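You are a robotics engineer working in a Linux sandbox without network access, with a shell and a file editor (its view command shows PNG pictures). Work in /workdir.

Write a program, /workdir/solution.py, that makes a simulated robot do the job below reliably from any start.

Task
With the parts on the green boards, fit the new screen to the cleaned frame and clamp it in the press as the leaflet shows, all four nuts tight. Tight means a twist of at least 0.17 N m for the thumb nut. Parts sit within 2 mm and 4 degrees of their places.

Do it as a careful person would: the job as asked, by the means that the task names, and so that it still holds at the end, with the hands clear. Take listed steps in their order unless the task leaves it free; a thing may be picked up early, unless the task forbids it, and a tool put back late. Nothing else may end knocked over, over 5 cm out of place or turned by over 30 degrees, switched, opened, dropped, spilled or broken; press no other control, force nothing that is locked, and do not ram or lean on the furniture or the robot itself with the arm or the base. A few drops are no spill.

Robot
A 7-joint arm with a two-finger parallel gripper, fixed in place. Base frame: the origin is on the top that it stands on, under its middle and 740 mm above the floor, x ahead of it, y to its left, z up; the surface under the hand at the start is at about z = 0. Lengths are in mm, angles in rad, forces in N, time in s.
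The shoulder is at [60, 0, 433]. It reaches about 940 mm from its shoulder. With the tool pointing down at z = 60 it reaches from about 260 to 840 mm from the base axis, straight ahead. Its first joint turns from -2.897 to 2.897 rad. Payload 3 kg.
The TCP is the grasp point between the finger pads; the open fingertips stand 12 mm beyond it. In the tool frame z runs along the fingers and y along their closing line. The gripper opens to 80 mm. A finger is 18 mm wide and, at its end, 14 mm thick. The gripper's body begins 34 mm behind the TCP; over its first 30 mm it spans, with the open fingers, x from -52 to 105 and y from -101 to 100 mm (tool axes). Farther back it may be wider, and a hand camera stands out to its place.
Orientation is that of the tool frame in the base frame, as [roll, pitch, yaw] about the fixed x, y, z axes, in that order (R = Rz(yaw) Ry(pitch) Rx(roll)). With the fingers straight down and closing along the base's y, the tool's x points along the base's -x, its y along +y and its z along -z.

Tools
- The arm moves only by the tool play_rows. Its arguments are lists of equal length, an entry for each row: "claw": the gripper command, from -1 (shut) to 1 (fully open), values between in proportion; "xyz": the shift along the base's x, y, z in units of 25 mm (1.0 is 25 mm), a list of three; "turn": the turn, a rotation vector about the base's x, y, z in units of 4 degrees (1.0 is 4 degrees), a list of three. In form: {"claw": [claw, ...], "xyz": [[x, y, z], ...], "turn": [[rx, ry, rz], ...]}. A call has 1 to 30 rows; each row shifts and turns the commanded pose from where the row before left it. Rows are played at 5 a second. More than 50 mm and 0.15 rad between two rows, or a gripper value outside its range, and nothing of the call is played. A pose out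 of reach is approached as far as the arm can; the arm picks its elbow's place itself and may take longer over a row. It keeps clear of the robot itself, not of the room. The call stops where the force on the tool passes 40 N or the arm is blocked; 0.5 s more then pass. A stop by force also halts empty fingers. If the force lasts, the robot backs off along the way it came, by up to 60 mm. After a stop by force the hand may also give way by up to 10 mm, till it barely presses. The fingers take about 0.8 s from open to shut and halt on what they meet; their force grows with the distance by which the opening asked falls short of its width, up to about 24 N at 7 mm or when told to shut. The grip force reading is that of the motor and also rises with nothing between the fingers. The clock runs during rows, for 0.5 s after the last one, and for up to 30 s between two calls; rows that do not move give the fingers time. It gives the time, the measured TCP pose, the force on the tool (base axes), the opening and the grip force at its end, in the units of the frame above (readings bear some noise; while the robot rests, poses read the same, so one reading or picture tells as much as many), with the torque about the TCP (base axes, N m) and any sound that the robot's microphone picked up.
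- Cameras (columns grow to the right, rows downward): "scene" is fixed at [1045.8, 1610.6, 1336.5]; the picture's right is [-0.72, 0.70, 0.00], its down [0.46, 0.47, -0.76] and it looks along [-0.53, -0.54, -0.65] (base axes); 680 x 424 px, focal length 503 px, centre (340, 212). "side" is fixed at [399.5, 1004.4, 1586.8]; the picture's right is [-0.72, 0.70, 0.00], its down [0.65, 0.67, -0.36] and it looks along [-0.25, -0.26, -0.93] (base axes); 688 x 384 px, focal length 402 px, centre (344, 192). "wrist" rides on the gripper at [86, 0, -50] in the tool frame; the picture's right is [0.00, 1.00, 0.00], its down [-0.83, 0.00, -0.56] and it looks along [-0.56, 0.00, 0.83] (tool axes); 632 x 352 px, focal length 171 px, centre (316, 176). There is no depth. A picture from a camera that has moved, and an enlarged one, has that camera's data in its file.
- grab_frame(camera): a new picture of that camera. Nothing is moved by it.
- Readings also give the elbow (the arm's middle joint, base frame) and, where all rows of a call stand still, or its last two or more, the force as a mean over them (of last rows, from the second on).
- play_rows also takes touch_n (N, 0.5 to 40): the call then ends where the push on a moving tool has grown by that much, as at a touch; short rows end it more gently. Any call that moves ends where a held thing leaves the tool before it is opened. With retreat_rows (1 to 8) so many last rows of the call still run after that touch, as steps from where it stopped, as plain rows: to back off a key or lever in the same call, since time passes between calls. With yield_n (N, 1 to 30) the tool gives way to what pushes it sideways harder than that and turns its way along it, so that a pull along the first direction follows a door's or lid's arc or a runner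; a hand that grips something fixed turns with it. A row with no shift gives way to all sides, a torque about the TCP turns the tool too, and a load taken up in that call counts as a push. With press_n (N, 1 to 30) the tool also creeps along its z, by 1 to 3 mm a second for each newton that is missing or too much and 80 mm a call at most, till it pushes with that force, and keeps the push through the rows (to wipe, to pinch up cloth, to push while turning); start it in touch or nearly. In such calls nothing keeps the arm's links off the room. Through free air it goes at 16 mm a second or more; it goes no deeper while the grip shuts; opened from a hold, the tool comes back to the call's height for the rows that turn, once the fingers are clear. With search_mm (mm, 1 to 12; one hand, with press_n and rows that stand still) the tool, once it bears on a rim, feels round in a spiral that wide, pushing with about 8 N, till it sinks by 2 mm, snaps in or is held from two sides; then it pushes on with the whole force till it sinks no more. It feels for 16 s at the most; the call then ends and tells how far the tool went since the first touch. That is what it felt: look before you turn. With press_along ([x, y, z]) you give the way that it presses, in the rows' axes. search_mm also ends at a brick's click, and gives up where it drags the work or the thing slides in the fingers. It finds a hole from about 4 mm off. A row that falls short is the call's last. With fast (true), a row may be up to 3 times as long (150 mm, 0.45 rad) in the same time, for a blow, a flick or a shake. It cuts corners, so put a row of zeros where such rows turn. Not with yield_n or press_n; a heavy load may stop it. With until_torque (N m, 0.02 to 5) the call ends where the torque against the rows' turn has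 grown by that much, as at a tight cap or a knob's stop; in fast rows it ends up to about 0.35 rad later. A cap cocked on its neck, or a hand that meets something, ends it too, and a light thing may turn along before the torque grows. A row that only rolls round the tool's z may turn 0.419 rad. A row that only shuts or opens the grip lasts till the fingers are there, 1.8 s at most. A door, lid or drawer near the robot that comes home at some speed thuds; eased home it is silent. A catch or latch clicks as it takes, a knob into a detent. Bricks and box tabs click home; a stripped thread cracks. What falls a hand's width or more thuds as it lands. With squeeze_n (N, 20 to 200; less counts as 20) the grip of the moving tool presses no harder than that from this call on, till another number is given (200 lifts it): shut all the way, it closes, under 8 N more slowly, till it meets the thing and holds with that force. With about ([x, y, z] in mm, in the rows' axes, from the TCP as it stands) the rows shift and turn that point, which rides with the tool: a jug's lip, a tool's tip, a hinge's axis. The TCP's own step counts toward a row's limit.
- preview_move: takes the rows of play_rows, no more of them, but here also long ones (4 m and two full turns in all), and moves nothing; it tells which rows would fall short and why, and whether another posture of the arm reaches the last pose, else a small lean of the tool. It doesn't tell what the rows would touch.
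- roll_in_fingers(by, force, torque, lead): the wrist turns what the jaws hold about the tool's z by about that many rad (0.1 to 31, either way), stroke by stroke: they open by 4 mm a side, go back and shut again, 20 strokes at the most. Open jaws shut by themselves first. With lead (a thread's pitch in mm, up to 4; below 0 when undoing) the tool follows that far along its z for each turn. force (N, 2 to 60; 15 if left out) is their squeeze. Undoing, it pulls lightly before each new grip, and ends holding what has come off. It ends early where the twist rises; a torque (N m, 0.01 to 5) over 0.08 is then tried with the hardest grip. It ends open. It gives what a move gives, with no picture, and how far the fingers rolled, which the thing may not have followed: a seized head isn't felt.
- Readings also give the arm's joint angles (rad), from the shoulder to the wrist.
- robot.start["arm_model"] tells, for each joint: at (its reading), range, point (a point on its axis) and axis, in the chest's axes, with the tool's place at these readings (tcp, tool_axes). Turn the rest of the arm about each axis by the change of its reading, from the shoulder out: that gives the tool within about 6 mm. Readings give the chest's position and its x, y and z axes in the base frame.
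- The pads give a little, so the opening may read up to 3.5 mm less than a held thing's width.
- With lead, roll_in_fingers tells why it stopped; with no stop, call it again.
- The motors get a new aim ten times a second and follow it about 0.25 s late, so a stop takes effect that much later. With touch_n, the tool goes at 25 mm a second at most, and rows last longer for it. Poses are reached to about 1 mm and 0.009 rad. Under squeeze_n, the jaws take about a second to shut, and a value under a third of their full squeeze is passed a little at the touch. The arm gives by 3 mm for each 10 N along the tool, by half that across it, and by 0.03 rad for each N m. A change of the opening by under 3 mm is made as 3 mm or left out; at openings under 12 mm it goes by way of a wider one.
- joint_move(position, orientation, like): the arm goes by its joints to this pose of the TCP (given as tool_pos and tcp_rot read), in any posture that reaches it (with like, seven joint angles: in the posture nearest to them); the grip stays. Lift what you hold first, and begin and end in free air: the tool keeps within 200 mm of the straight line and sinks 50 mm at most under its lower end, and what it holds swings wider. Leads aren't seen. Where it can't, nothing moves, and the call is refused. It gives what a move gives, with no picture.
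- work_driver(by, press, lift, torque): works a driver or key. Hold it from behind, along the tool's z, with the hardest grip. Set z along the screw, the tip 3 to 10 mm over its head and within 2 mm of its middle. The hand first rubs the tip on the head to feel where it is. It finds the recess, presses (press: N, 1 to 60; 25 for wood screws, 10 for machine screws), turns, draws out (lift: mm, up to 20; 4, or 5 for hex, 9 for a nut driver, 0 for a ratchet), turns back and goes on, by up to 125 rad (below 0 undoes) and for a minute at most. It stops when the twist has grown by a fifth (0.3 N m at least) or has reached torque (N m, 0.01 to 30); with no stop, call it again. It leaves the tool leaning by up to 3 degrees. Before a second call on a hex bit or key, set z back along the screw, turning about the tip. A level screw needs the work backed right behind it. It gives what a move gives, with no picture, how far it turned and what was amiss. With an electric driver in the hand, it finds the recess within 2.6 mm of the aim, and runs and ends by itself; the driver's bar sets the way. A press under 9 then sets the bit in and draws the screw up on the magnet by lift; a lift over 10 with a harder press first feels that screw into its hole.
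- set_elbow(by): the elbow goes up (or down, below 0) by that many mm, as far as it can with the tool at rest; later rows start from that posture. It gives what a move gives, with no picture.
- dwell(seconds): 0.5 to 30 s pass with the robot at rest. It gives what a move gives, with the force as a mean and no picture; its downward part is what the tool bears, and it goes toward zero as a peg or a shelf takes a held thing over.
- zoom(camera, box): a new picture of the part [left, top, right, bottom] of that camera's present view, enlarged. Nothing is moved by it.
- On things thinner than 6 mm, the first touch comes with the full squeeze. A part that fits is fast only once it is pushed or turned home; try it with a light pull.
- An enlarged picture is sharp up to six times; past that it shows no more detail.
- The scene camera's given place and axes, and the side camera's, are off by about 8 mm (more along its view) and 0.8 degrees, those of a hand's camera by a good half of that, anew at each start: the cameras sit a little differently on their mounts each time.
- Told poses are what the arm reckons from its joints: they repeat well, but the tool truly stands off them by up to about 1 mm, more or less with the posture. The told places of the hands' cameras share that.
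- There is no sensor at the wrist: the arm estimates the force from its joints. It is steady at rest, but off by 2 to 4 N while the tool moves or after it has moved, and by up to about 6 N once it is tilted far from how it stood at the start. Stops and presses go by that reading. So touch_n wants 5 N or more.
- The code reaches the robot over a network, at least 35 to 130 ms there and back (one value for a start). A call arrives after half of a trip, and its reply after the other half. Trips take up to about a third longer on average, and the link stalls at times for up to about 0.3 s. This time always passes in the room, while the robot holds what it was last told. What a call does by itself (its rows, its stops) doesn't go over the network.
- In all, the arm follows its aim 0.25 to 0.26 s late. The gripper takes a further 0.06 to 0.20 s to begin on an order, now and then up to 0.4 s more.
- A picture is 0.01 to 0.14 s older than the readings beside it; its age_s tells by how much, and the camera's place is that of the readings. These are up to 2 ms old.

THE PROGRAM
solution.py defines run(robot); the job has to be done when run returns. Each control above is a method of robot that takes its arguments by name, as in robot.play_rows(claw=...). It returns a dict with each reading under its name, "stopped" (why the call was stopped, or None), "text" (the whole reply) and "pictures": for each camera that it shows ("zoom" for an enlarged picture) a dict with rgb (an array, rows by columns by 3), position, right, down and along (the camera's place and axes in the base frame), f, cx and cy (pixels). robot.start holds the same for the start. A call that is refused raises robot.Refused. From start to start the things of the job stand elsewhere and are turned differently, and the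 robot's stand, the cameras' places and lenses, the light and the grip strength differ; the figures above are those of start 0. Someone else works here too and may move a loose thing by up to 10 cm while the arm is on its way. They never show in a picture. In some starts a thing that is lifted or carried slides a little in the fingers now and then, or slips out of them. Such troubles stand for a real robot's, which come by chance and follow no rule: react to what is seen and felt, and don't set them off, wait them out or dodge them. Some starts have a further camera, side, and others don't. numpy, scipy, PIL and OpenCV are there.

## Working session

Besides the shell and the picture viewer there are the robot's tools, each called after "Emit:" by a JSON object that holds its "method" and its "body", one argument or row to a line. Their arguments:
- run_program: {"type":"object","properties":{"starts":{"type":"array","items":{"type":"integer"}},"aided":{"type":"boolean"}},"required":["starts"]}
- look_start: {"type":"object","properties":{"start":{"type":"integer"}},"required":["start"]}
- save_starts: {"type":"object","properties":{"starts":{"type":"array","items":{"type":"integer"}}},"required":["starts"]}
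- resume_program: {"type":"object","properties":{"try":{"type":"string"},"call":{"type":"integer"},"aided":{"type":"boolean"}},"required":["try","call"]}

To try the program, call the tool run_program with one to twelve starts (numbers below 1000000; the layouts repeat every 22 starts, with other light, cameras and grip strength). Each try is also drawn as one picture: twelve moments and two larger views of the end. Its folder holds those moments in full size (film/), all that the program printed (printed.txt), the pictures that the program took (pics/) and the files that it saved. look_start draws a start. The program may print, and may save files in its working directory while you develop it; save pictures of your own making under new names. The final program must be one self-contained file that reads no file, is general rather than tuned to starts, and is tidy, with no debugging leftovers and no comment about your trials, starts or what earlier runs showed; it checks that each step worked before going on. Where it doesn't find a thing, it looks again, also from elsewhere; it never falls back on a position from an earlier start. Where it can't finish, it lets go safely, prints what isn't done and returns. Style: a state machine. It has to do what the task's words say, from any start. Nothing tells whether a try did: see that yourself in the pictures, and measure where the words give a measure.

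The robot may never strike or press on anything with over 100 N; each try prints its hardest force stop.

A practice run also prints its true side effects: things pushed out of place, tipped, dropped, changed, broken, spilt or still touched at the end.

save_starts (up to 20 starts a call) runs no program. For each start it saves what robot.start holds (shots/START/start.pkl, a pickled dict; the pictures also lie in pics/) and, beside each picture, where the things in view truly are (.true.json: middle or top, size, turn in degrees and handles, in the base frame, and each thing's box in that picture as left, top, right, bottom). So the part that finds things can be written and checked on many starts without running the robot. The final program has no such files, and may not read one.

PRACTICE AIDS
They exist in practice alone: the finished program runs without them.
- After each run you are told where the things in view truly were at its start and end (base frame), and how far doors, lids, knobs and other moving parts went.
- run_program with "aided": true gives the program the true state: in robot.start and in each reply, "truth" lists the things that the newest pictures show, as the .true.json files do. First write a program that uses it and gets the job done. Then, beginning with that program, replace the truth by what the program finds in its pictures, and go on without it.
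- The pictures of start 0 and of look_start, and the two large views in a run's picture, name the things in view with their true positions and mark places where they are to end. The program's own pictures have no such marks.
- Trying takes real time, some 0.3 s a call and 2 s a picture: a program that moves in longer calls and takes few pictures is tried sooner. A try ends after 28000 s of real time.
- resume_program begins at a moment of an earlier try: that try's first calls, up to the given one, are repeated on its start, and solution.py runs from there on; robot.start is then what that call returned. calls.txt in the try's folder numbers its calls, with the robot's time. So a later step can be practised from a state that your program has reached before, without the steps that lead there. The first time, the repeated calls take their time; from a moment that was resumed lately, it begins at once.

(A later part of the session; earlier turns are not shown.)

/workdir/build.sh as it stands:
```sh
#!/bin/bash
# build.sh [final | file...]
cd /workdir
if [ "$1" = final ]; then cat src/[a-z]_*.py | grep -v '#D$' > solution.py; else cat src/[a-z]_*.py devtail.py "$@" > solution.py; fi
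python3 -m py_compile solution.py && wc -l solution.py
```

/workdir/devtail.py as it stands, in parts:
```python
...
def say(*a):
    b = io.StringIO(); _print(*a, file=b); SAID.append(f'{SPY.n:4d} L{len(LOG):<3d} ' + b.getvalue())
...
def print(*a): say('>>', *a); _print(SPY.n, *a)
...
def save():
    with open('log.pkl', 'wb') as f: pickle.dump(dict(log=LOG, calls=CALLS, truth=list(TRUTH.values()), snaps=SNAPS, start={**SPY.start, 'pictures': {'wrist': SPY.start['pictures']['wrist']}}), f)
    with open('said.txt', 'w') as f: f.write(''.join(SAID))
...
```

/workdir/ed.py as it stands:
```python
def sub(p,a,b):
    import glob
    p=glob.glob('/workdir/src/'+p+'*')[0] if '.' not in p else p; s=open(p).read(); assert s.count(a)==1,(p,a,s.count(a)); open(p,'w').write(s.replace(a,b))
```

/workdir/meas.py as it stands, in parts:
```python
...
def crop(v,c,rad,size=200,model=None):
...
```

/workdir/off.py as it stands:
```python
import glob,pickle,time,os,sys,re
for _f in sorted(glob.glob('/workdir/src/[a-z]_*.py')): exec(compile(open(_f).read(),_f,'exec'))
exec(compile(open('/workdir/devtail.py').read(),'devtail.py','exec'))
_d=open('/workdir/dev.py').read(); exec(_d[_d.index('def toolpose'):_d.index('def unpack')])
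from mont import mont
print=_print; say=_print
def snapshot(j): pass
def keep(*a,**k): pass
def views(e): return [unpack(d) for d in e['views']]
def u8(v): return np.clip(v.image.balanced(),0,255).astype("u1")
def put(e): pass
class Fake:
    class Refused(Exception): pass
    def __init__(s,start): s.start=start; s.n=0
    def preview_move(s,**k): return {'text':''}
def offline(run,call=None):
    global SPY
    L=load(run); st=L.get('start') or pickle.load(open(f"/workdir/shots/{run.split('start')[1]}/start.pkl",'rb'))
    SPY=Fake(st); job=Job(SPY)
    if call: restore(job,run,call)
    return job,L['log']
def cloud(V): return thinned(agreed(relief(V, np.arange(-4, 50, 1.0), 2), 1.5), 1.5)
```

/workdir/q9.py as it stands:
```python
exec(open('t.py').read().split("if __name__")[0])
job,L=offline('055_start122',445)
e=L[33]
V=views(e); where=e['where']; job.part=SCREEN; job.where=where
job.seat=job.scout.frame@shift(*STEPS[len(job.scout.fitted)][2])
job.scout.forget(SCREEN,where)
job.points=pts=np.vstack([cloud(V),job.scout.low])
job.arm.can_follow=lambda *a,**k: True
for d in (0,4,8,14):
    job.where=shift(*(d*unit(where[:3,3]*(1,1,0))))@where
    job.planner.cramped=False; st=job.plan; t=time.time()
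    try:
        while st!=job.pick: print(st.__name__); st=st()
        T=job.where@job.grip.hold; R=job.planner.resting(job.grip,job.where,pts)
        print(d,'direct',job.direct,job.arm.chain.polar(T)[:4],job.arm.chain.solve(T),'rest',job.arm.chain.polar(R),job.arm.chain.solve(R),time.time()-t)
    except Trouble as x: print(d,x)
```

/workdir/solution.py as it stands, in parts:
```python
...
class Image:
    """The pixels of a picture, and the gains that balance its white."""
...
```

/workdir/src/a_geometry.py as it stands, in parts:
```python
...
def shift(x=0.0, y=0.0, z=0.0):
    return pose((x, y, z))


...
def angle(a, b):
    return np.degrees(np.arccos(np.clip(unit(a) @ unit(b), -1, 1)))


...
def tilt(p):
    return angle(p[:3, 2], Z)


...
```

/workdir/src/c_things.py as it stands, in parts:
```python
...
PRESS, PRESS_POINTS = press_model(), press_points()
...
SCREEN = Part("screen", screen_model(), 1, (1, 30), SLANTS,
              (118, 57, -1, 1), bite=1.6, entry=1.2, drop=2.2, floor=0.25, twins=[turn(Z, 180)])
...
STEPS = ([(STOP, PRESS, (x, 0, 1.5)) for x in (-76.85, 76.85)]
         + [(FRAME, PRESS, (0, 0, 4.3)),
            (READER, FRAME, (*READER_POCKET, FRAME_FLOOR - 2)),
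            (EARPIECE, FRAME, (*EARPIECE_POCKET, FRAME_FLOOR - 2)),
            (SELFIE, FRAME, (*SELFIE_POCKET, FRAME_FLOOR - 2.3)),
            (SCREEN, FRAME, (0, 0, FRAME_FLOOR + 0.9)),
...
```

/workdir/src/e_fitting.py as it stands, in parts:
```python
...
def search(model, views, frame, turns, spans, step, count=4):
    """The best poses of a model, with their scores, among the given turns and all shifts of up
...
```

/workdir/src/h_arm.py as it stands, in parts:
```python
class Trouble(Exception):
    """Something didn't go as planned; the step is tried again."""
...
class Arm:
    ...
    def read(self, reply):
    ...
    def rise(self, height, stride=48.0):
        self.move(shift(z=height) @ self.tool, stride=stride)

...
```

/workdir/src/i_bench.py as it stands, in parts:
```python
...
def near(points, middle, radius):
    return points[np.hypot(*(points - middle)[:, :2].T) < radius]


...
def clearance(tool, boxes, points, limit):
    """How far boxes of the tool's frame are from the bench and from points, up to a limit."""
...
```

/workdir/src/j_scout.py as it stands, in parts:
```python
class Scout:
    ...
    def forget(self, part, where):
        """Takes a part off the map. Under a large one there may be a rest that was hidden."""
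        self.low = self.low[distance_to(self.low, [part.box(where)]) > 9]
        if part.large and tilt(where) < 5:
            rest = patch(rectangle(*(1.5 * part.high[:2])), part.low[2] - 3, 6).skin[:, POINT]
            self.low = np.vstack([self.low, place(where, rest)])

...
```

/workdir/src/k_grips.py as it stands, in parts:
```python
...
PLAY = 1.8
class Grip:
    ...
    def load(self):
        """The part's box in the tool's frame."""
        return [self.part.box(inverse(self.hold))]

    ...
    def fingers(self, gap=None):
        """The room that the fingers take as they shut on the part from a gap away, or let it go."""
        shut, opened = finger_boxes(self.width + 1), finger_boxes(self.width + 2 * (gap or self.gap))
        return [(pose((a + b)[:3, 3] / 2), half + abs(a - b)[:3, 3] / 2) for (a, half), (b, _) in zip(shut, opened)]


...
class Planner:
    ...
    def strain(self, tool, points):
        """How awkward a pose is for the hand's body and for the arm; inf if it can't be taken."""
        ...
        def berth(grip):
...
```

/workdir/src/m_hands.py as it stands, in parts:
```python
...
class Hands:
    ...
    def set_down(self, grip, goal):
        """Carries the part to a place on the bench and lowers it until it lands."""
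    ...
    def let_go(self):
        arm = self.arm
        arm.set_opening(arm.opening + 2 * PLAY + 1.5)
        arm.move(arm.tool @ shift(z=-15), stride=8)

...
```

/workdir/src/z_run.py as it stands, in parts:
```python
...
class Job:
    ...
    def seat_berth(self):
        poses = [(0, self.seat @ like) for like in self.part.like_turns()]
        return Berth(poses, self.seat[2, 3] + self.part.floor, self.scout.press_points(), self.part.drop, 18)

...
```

```bash
cd /workdir && cat > e_.py <<'EOF'
from ed import sub
sub('k_', """    pitches += (4, -4, 12, -12) if fine and not part.round else ()
""", """    pitches += (4, -4, 12, -12) if part is SCREEN or fine and not part.round else ()
""")
sub('k_', """        points = np.vstack([near(self.scout.low, tool[:3, 3], 160), berth.points])
        return lean / 15 + 2 * rise / max(berth.drop, 1) + self.strain(shift(z=rise) @ tool, points)
""", """        tool, points = shift(z=rise) @ tool, np.vstack([near(self.scout.low, tool[:3, 3], 160), berth.points])
        return lean / 15 + 2 * rise / max(berth.drop, 1) + self.strain(tool, points) + 6 - self.stud_room(grip, tool, berth)

    def stud_room(self, grip, tool, berth):
        \"\"\"How far, up to 6 mm, the fingers that hold a large part are from the studs beside its berth.\"\"\"
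        studs = berth.points[berth.points[:, 2] > berth.floor + 12]
        return clearance(tool, grip.fingers(PLAY), studs, 6) if grip.part.large and len(studs) else 6
""")
sub('m_', """            if angle((seat @ grip.hold)[:3, 2], -Z) > berth.lean + 4:
                raise Trouble(f"the {part.name} has turned in the fingers")
""", """            if angle((seat @ grip.hold)[:3, 2], -Z) > berth.lean + 4 or self.planner.stud_room(grip, seat @ grip.hold, berth) < 0:
                raise Trouble(f"the {part.name} has shifted too far in the fingers")
""")
sub('z_', """            if cost < np.inf:
                return self.set_aside
        return self.give_up
""", """            if cost < np.inf:
                return self.set_aside
        return self.put_back if self.part.large and tilt(self.where) < 8 else self.give_up

    def put_back(self):
        \"\"\"Lays a part for which the bench has no place back where it was taken from, to try another grip.\"\"\"
        self.hands.set_down(self.grip, self.where)
        self.hands.let_go()
        self.finder.left.append((self.part, self.where))
        self.barred.append(self.where @ self.grip.hold)
        return self.locate
""")
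EOF
python e_.py && grep -n "def clearance" -A8 src/*.py && sed -i 's/for d in (0,4,8,14)/for d in (0,)/' q9.py && cat > r9.py <<'EOF'
RESUME = ('055_start122', 445)
CAP = 445 + 130
_next = Job.next_step
def _stop(self):
    if len(self.scout.fitted) >= 7: say('DONE screen'); self.arm.rise(60); return None
    return _next(self)
_stop.__name__ = 'next_step'
Job.next_step = _stop
EOF
./build.sh r9.py && awk 'length>130' src/*.py | grep -v '#D$'; time python q9.py
```

```text
src/i_bench.py:72:def clearance(tool, boxes, points, limit):
src/i_bench.py-73-    """How far boxes of the tool's frame are from the bench and from points, up to a limit."""
src/i_bench.py-74-    bottom = lowest(tool, boxes)
src/i_bench.py-75-    local = place(inverse(tool), points[points[:, 2] > bottom - limit])
src/i_bench.py-76-    result = min(bottom, limit)
src/i_bench.py-77-    for middle, half in boxes:
src/i_bench.py-78-        close = local[(abs(local - middle[:3, 3]) < abs(middle[:3, :3]) @ half + limit).all(1)]
src/i_bench.py-79-        result = distance_to(close, [(middle, half)]).min(initial=result)
src/i_bench.py-80-    return result
2675 solution.py
plan
plan_direct
plan screen cost 7.3 w 57 gap 4 [-23.0   0.0  12.0] lean 12 12
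0 direct True [ 35.7 801.3  27.2   0.1] [ 0.6  1.4 -0.0  0.8  0.0  0.7 -0.0] rest [ 35.7 800.7  29.7   0.1   0.1  -0.2   0.0] [ 0.6  1.4 -0.0  0.8  0.0  0.7 -0.0] 2.2472548484802246
real	0m12.208s
user	0m12.189s
sys	0m0.192s
```

Emit:
{"method": "resume_program", "body": {
  "try": "055_start122",
  "call": 445
}}

```text
start 122: the program ran to its end; ended at 918 s after 74 calls; force stops 1, the hardest at 40 N; side effects: none; picture: runs/057_start122/film.png
truly, at the start (base frame, mm): cleaned phone frame middle [684.0, 544.0, 17.0], turned -144.0 degrees; replacement screen middle [730.0, 481.0, 14.0], turned -144.0 degrees; pressure pad middle [500.0, 101.0, 17.0], turned -45.0 degrees; press plate middle [782.0, 454.0, 30.0], turned -29.0 degrees; end stop middle [438.0, 196.0, 14.0], turned 47.0 degrees; end stop middle [568.0, -23.0, 9.0], turned 166.0 degrees; stop sleeve middle [208.0, 300.0, 8.0], turned 87.0 degrees; thumb nut middle [390.0, 418.0, 8.0], turned -73.0 degrees; thumb nut middle [532.0, 401.0, 8.0], turned -97.0 degrees; thumb nut middle [621.0, 176.0, 8.0], turned -59.0 degrees; thumb nut middle [343.0, 87.0, 13.0], turned 91.0 degrees
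truly, at the end (base frame, mm): cleaned phone frame middle [566.0, 291.0, 16.0], turned -135.0 degrees; replacement screen middle [566.0, 291.0, 20.0], turned -135.0 degrees; pressure pad middle [500.0, 101.0, 17.0], turned -45.0 degrees; press plate middle [449.0, 507.0, 16.0], turned -45.0 degrees; end stop middle [511.0, 235.0, 14.0], turned 45.0 degrees; end stop middle [620.0, 344.0, 14.0], turned 45.0 degrees; stop sleeve middle [474.0, 369.0, 8.0], turned -140.0 degrees; stop sleeve middle [599.0, 135.0, 8.0], turned 79.0 degrees; stop sleeve middle [208.0, 300.0, 8.0], turned 87.0 degrees; stop sleeve middle [410.0, 301.0, 8.0], turned -55.0 degrees; thumb nut middle [390.0, 418.0, 8.0], turned -73.0 degrees; thumb nut middle [532.0, 401.0, 8.0], turned -97.0 degrees; thumb nut middle [621.0, 176.0, 8.0], turned -59.0 degrees; thumb nut middle [343.0, 87.0, 13.0], turned 91.0 degrees; narrow green parts board middle [743.0, 463.0, 7.0], turned -144.0 degrees; leaflet middle [791.0, 125.0, 133.0], turned -135.0 degrees
peak 178 calls 519 cpu 33 t 918.2
```

```bash
cd /workdir && ./build.sh final && cut -c1-220 runs/057_start122/said.txt; grep -n "STOP " -B6 -A3 runs/055_start122/said.txt | cut -c1-200 | head -30; diff old/final_056.py solution.py; python - <<'EOF'
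from PIL import Image
W=Image.new('RGB',(1280,1200))
for i,s in enumerate(('056_start125','056_start127','056_start151')):
    im=Image.open(f'/workdir/runs/{s}/film.png').convert('RGB'); W.paste(im.crop((0,600,1280,1000)),(0,400*i))
W.save('/workdir/v/ends.png')
EOF
```

```text
2538 solution.py
 446 L2   STEP 6 screen 
 446 L2   leads screen [0.69, 0.4, 0.36, 0.34, 0.33, 0.32, 0.31]
 453 L2   examine screen [729.2 471.9  22.0] -> [729.0 481.3  14.6] tilt 0 belief 0.79 
 453 L3   plan screen cost 7.3 w 57 gap 4 [-23.0   0.0  12.0] lean 12 12
 458 L3     pre [-1.8  0.1  0.2] belief 0.73 
 463 L4     gauge -0.74 lean 12 
 466 L4     pre [-0.2  0.5  0.1] belief 0.81 
 471 L5     at [-0.1  0.1  0.0] [-0.5 -0.2 -1.8]
 472 L5     shut 55.9 [0.1 0.6 0.4] [-1.9  0.5 -1.0]
 477 L5     slide [ 0.3 -0.0  1.5  0.2 -0.2 -1.6] [69  4  5]
 477 L5     hand [-0.1 -0.1 -0.1 -0.7 -0.4  0.2] share 0.31 
 477 L6     sight [0.8 0.1 0.0] 0.53
 487 L6     above [ 0.6 -0.2  3.3 -0.1  0.1  0.2] least 2.2
 488 L6     down False [-0.2  0.5  2.5  0.2 -0.3 -0.2] [-1.7 -1.0  1.9]
 497 L6     thumb (50, 16.5) -0.10
 507 L6     thumb (-50, -16.5) -0.40
 518 L6   check screen [ 1.2 -0.1  0.2  0.7 -0.1 -0.0] belief 0.64 
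 518 L7   DONE screen
53- 236 L16    at [-0.6 -0.0  0.7] [-0.6  0.1 -0.9]
54- 237 L16    shut 59.3 [-0.9 -0.4  0.2] [-1.0  0.5  0.0]
55- 243 L16    slide [ 0.8  0.0  0.1 -0.3  0.9 -0.2] [114 114   2]
56- 243 L16    hand [-0.4  0.0 -0.7 -0.0  0.9  0.4] share 0.76 
57- 253 L17    above [-0.3  0.6 12.1  0.3 -0.0 -0.1] least 0.0
58- 254 L17    down False [ 0.7 -0.1 -0.1 -0.0 -0.0 -0.2] [-1.6 -0.9  2.3]
59: 255 L17    STOP play_rows stopped in row 1: the force on the tool passed its limit at 40 N (the readings are from after the stop); the commanded pose is now the measured one
60- 264 L17  check frame [-0.1  0.0  0.6 -0.1  0.2 -0.2] belief 0.78 
61- 270 L18    thumb (50, 16.5) -1.09
62- 277 L18    thumb (-50, -16.5) -0.99
1628c1628
<     pitches += (4, -4, 12, -12) if fine and not part.round else ()
---
>     pitches += (4, -4, 12, -12) if part is SCREEN or fine and not part.round else ()
1843,1844c1843,1849
<         points = np.vstack([near(self.scout.low, tool[:3, 3], 160), berth.points])
<         return lean / 15 + 2 * rise / max(berth.drop, 1) + self.strain(shift(z=rise) @ tool, points)
---
>         tool, points = shift(z=rise) @ tool, np.vstack([near(self.scout.low, tool[:3, 3], 160), berth.points])
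>         return lean / 15 + 2 * rise / max(berth.drop, 1) + self.strain(tool, points) + 6 - self.stud_room(grip, tool, berth)
> 
>     def stud_room(self, grip, tool, berth):
>         """How far, up to 6 mm, the fingers that hold a large part are from the studs beside its berth."""
>         studs = berth.points[berth.points[:, 2] > berth.floor + 12]
>         return clearance(tool, grip.fingers(PLAY), studs, 6) if grip.part.large and len(studs) else 6
2138,2139c2143,2144
<             if angle((seat @ grip.hold)[:3, 2], -Z) > berth.lean + 4:
<                 raise Trouble(f"the {part.name} has turned in the fingers")
---
>             if angle((seat @ grip.hold)[:3, 2], -Z) > berth.lean + 4 or self.planner.stud_room(grip, seat @ grip.hold, berth) < 0:
>                 raise Trouble(f"the {part.name} has shifted too far in the fingers")
2405c2410,2418
<         return self.give_up
---
>         return self.put_back if self.part.large and tilt(self.where) < 8 else self.give_up
> 
>     def put_back(self):
>         """Lays a part for which the bench has no place back where it was taken from, to try another grip."""
>         self.hands.set_down(self.grip, self.where)
>         self.hands.let_go()
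>         self.finder.left.append((self.part, self.where))
>         self.barred.append(self.where @ self.grip.hold)
>         return self.locate
```

View /workdir/v/ends.png

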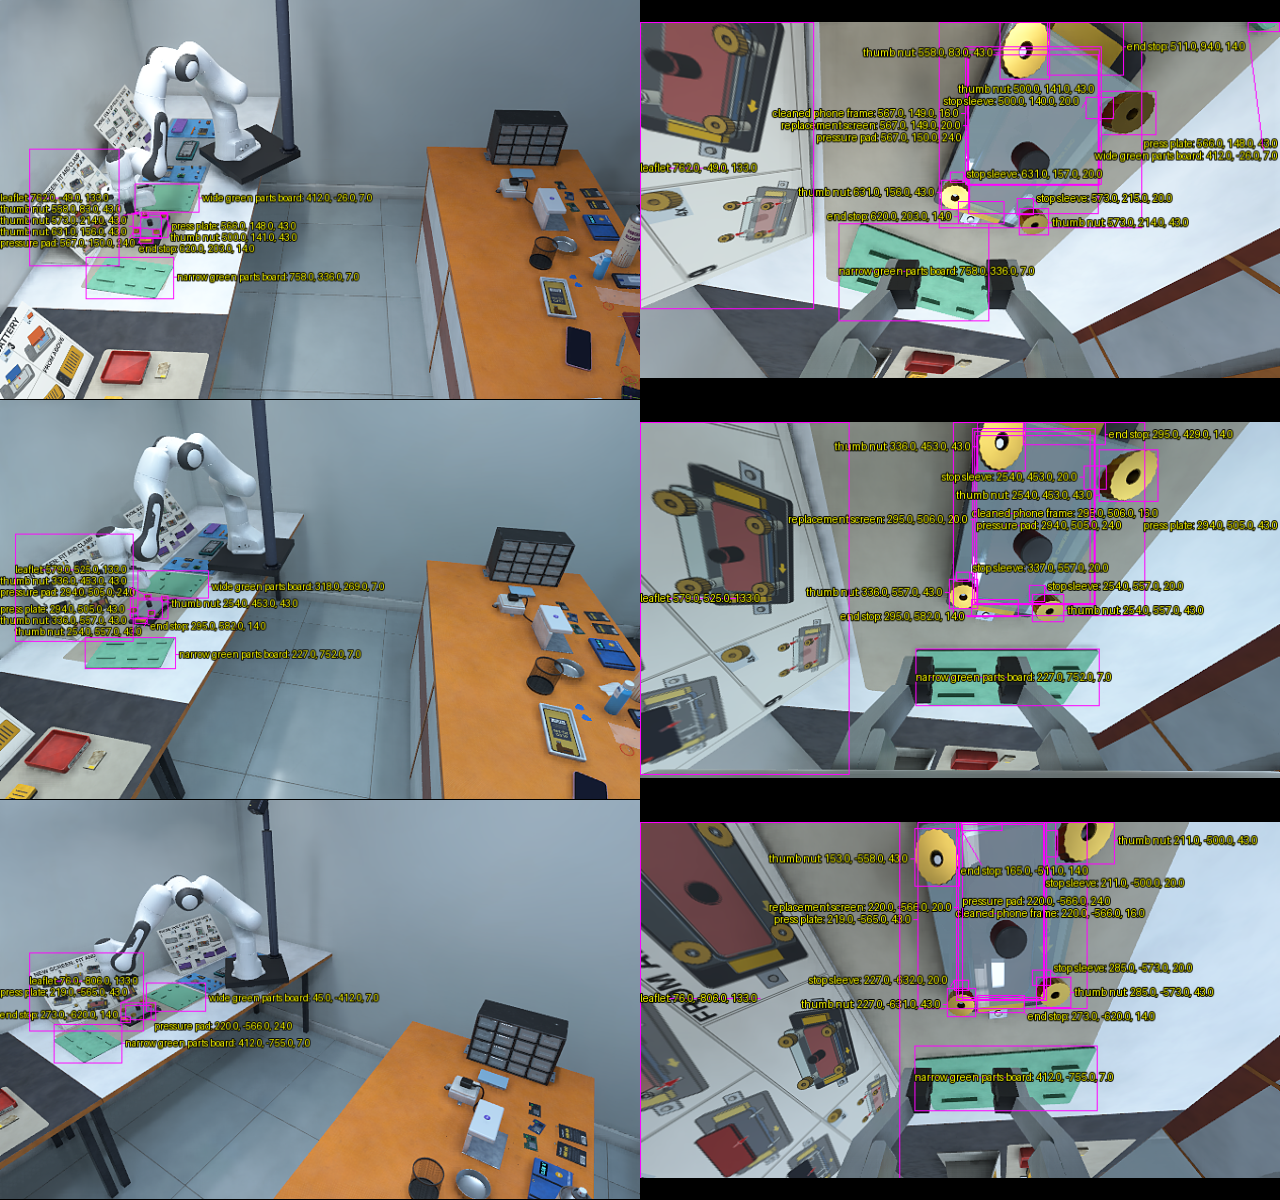

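```bash
cd /workdir && cat > q11.py <<'EOF'
exec(open('t.py').read().split("if __name__")[0])
say=lambda *a: None
for run in sys.argv[1:]:
    full=load(run,('survey','around','look frame','look screen','look pad','look plate'))
    old=[l.strip() for l in open(f'runs/{run}/said.txt') if re.search(r'plan (frame|screen|pad|plate)',l)]
    print(run); [print('    was',l) for l in old]
    for n,(part,anchor,position) in enumerate(STEPS):
        snaps=[s for s in full['snaps'] if len(s['fitted'])==n and not s['way']]
        if not part.large or not snaps: continue
        looks=[e for e in full['log'] if e['tag']=='look '+part.name and e.get('call',0)>snaps[0]['call']]
        if not looks: continue
        job,_=offline(run,snaps[0]['call']); job.arm.can_follow=lambda *a,**k: True
        job.part,job.where=part,looks[0]['where']
        job.seat=(job.scout.press if anchor is PRESS else job.scout.frame)@shift(*position)
        job.scout.forget(part,job.where); job.points=job.scout.low
        st=job.plan
        try:
            while st!=job.pick: st=st()
            T=job.goal@job.grip.hold
            print('  now',part.name,'direct',job.direct,job.grip.hold[:3,3],'lean %.0f'%angle(T[:3,2],-Z),'stud room %.1f'%job.planner.stud_room(job.grip,T,job.seat_berth()),flush=True)
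        except Trouble as x: print('  now',part.name,x,flush=True)
EOF
(timeout 150 python q11.py 055_start122 055_start112 > o1.txt 2>&1 & timeout 150 python q11.py 054_start129 055_start124 > o2.txt 2>&1; wait); cat o1.txt o2.txt
```

```text
055_start122
    was 71 L2   plan plate cost 8.5 w 22 gap 4 [0.8 1.2 9.7] lean 35 35
    was 199 L13  plan frame cost 4.9 w 60 gap 4 [-23.9   0.0  10.6] lean 16 16
    was 224 L15  plan frame cost 1.9 w 60 gap 4 [ 1.6  0.0 11.4] lean 8 8
  now frame direct True [-13.8   0.0  11.7] lean 16 stud room 6.0
  now screen direct True [-23.0   0.0  12.0] lean 12 stud room 6.0
055_start112
    was 72 L2   plan plate cost 4.9 w 22 gap 4 [ 0.1 -1.0 11.1] lean 7 8
    was 270 L19  plan frame cost 0.2 w 60 gap 4 [-0.0  0.0 12.3] lean 0 0
    was 650 L53  plan screen cost 1.2 w 57 gap 4 [ 0.0  0.0 11.7] lean 0 0
    was 726 L59  plan pad cost 1.2 w 52 gap 4 [ 0.0 -0.0 10.7] lean 0 0
    was 947 L79  plan plate cost 0.0 w 22 gap 4 [ 0.0 -0.0 11.2] lean 0 0
  now frame direct True [-0.0  0.0 12.3] lean 0 stud room 6.0
  now screen direct True [ 0.0  0.0 11.7] lean 0 stud room 6.0
  now pad direct True [ 0.0 -0.0 10.7] lean 0 stud room 6.0
  now plate direct True [ 0.0 -0.0 11.2] lean 0 stud room 6.0
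054_start129
    was 74 L2   plan plate cost 8.5 w 22 gap 4 [ 1.1 -0.9  9.7] lean 35 35
    was 265 L19  plan frame cost 6.8 w 60 gap 4 [ 6.8  0.0 12.5] lean 16 16
  now frame direct True [ 6.8  0.0 12.5] lean 16 stud room 6.0
  now screen direct True [-23.2   0.0  13.0] lean 12 stud room 6.0
055_start124
    was 84 L3   plan plate cost 11.3 w 22 gap 4 [-2.8  7.9 12.6] lean 35 35
    was 243 L18  plan frame cost 1.4 w 60 gap 4 [-1.6  0.0 11.4] lean 8 8
    was 482 L40  plan screen cost 5.5 w 57 gap 4 [-11.8   0.0  11.9] lean 8 8
    was 554 L45  plan pad cost 0.2 w 52 gap 4 [-0.0  0.0 10.7] lean 0 0
    was 781 L68  plan plate cost 0.0 w 22 gap 4 [-0.0 -0.0 11.2] lean 0 0
  now frame direct True [-1.6  0.0 11.4] lean 8 stud room 6.0
  now screen direct True [-11.8   0.0  11.9] lean 8 stud room 6.0
  now pad direct True [-0.0  0.0 10.7] lean 0 stud room 6.0
  now plate direct True [-0.0  0.0 11.2] lean 0 stud room 6.0
```

```bash
cd /workdir && ./build.sh final && python - <<'EOF'
import ast,builtins
s=open('/workdir/solution.py').read(); t=ast.parse(s)
ns={}; exec(compile(s,'solution.py','exec'),ns)
names={n.id for n in ast.walk(t) if isinstance(n,ast.Name) and isinstance(n.ctx,ast.Load)}
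stored={n.id for n in ast.walk(t) if isinstance(n,ast.Name) and isinstance(n.ctx,ast.Store)}|{a.arg for n in ast.walk(t) if isinstance(n,ast.arguments) for a in n.args+n.kwonlyargs+[x for x in (n.vararg,n.kwarg) if x]}|{n.name for n in ast.walk(t) if isinstance(n,(ast.FunctionDef,ast.ClassDef,ast.ExceptHandler))}
print('undefined',names-stored-set(ns)-set(dir(builtins)), 'longest',max(map(len,s.split('\n'))), callable(ns['run']))
EOF
grep -c "#D\|SPY\|say(\|open(\|pickle\|truth\|RESUME" solution.py; diff old/final_056.py solution.py | grep -c '^[<>]'; tail -4 solution.py
```

```text
2538 solution.py
undefined set() longest 130 True
0
25

def run(robot):
    job = Job(robot)
    job.run(job.map_bench)
```

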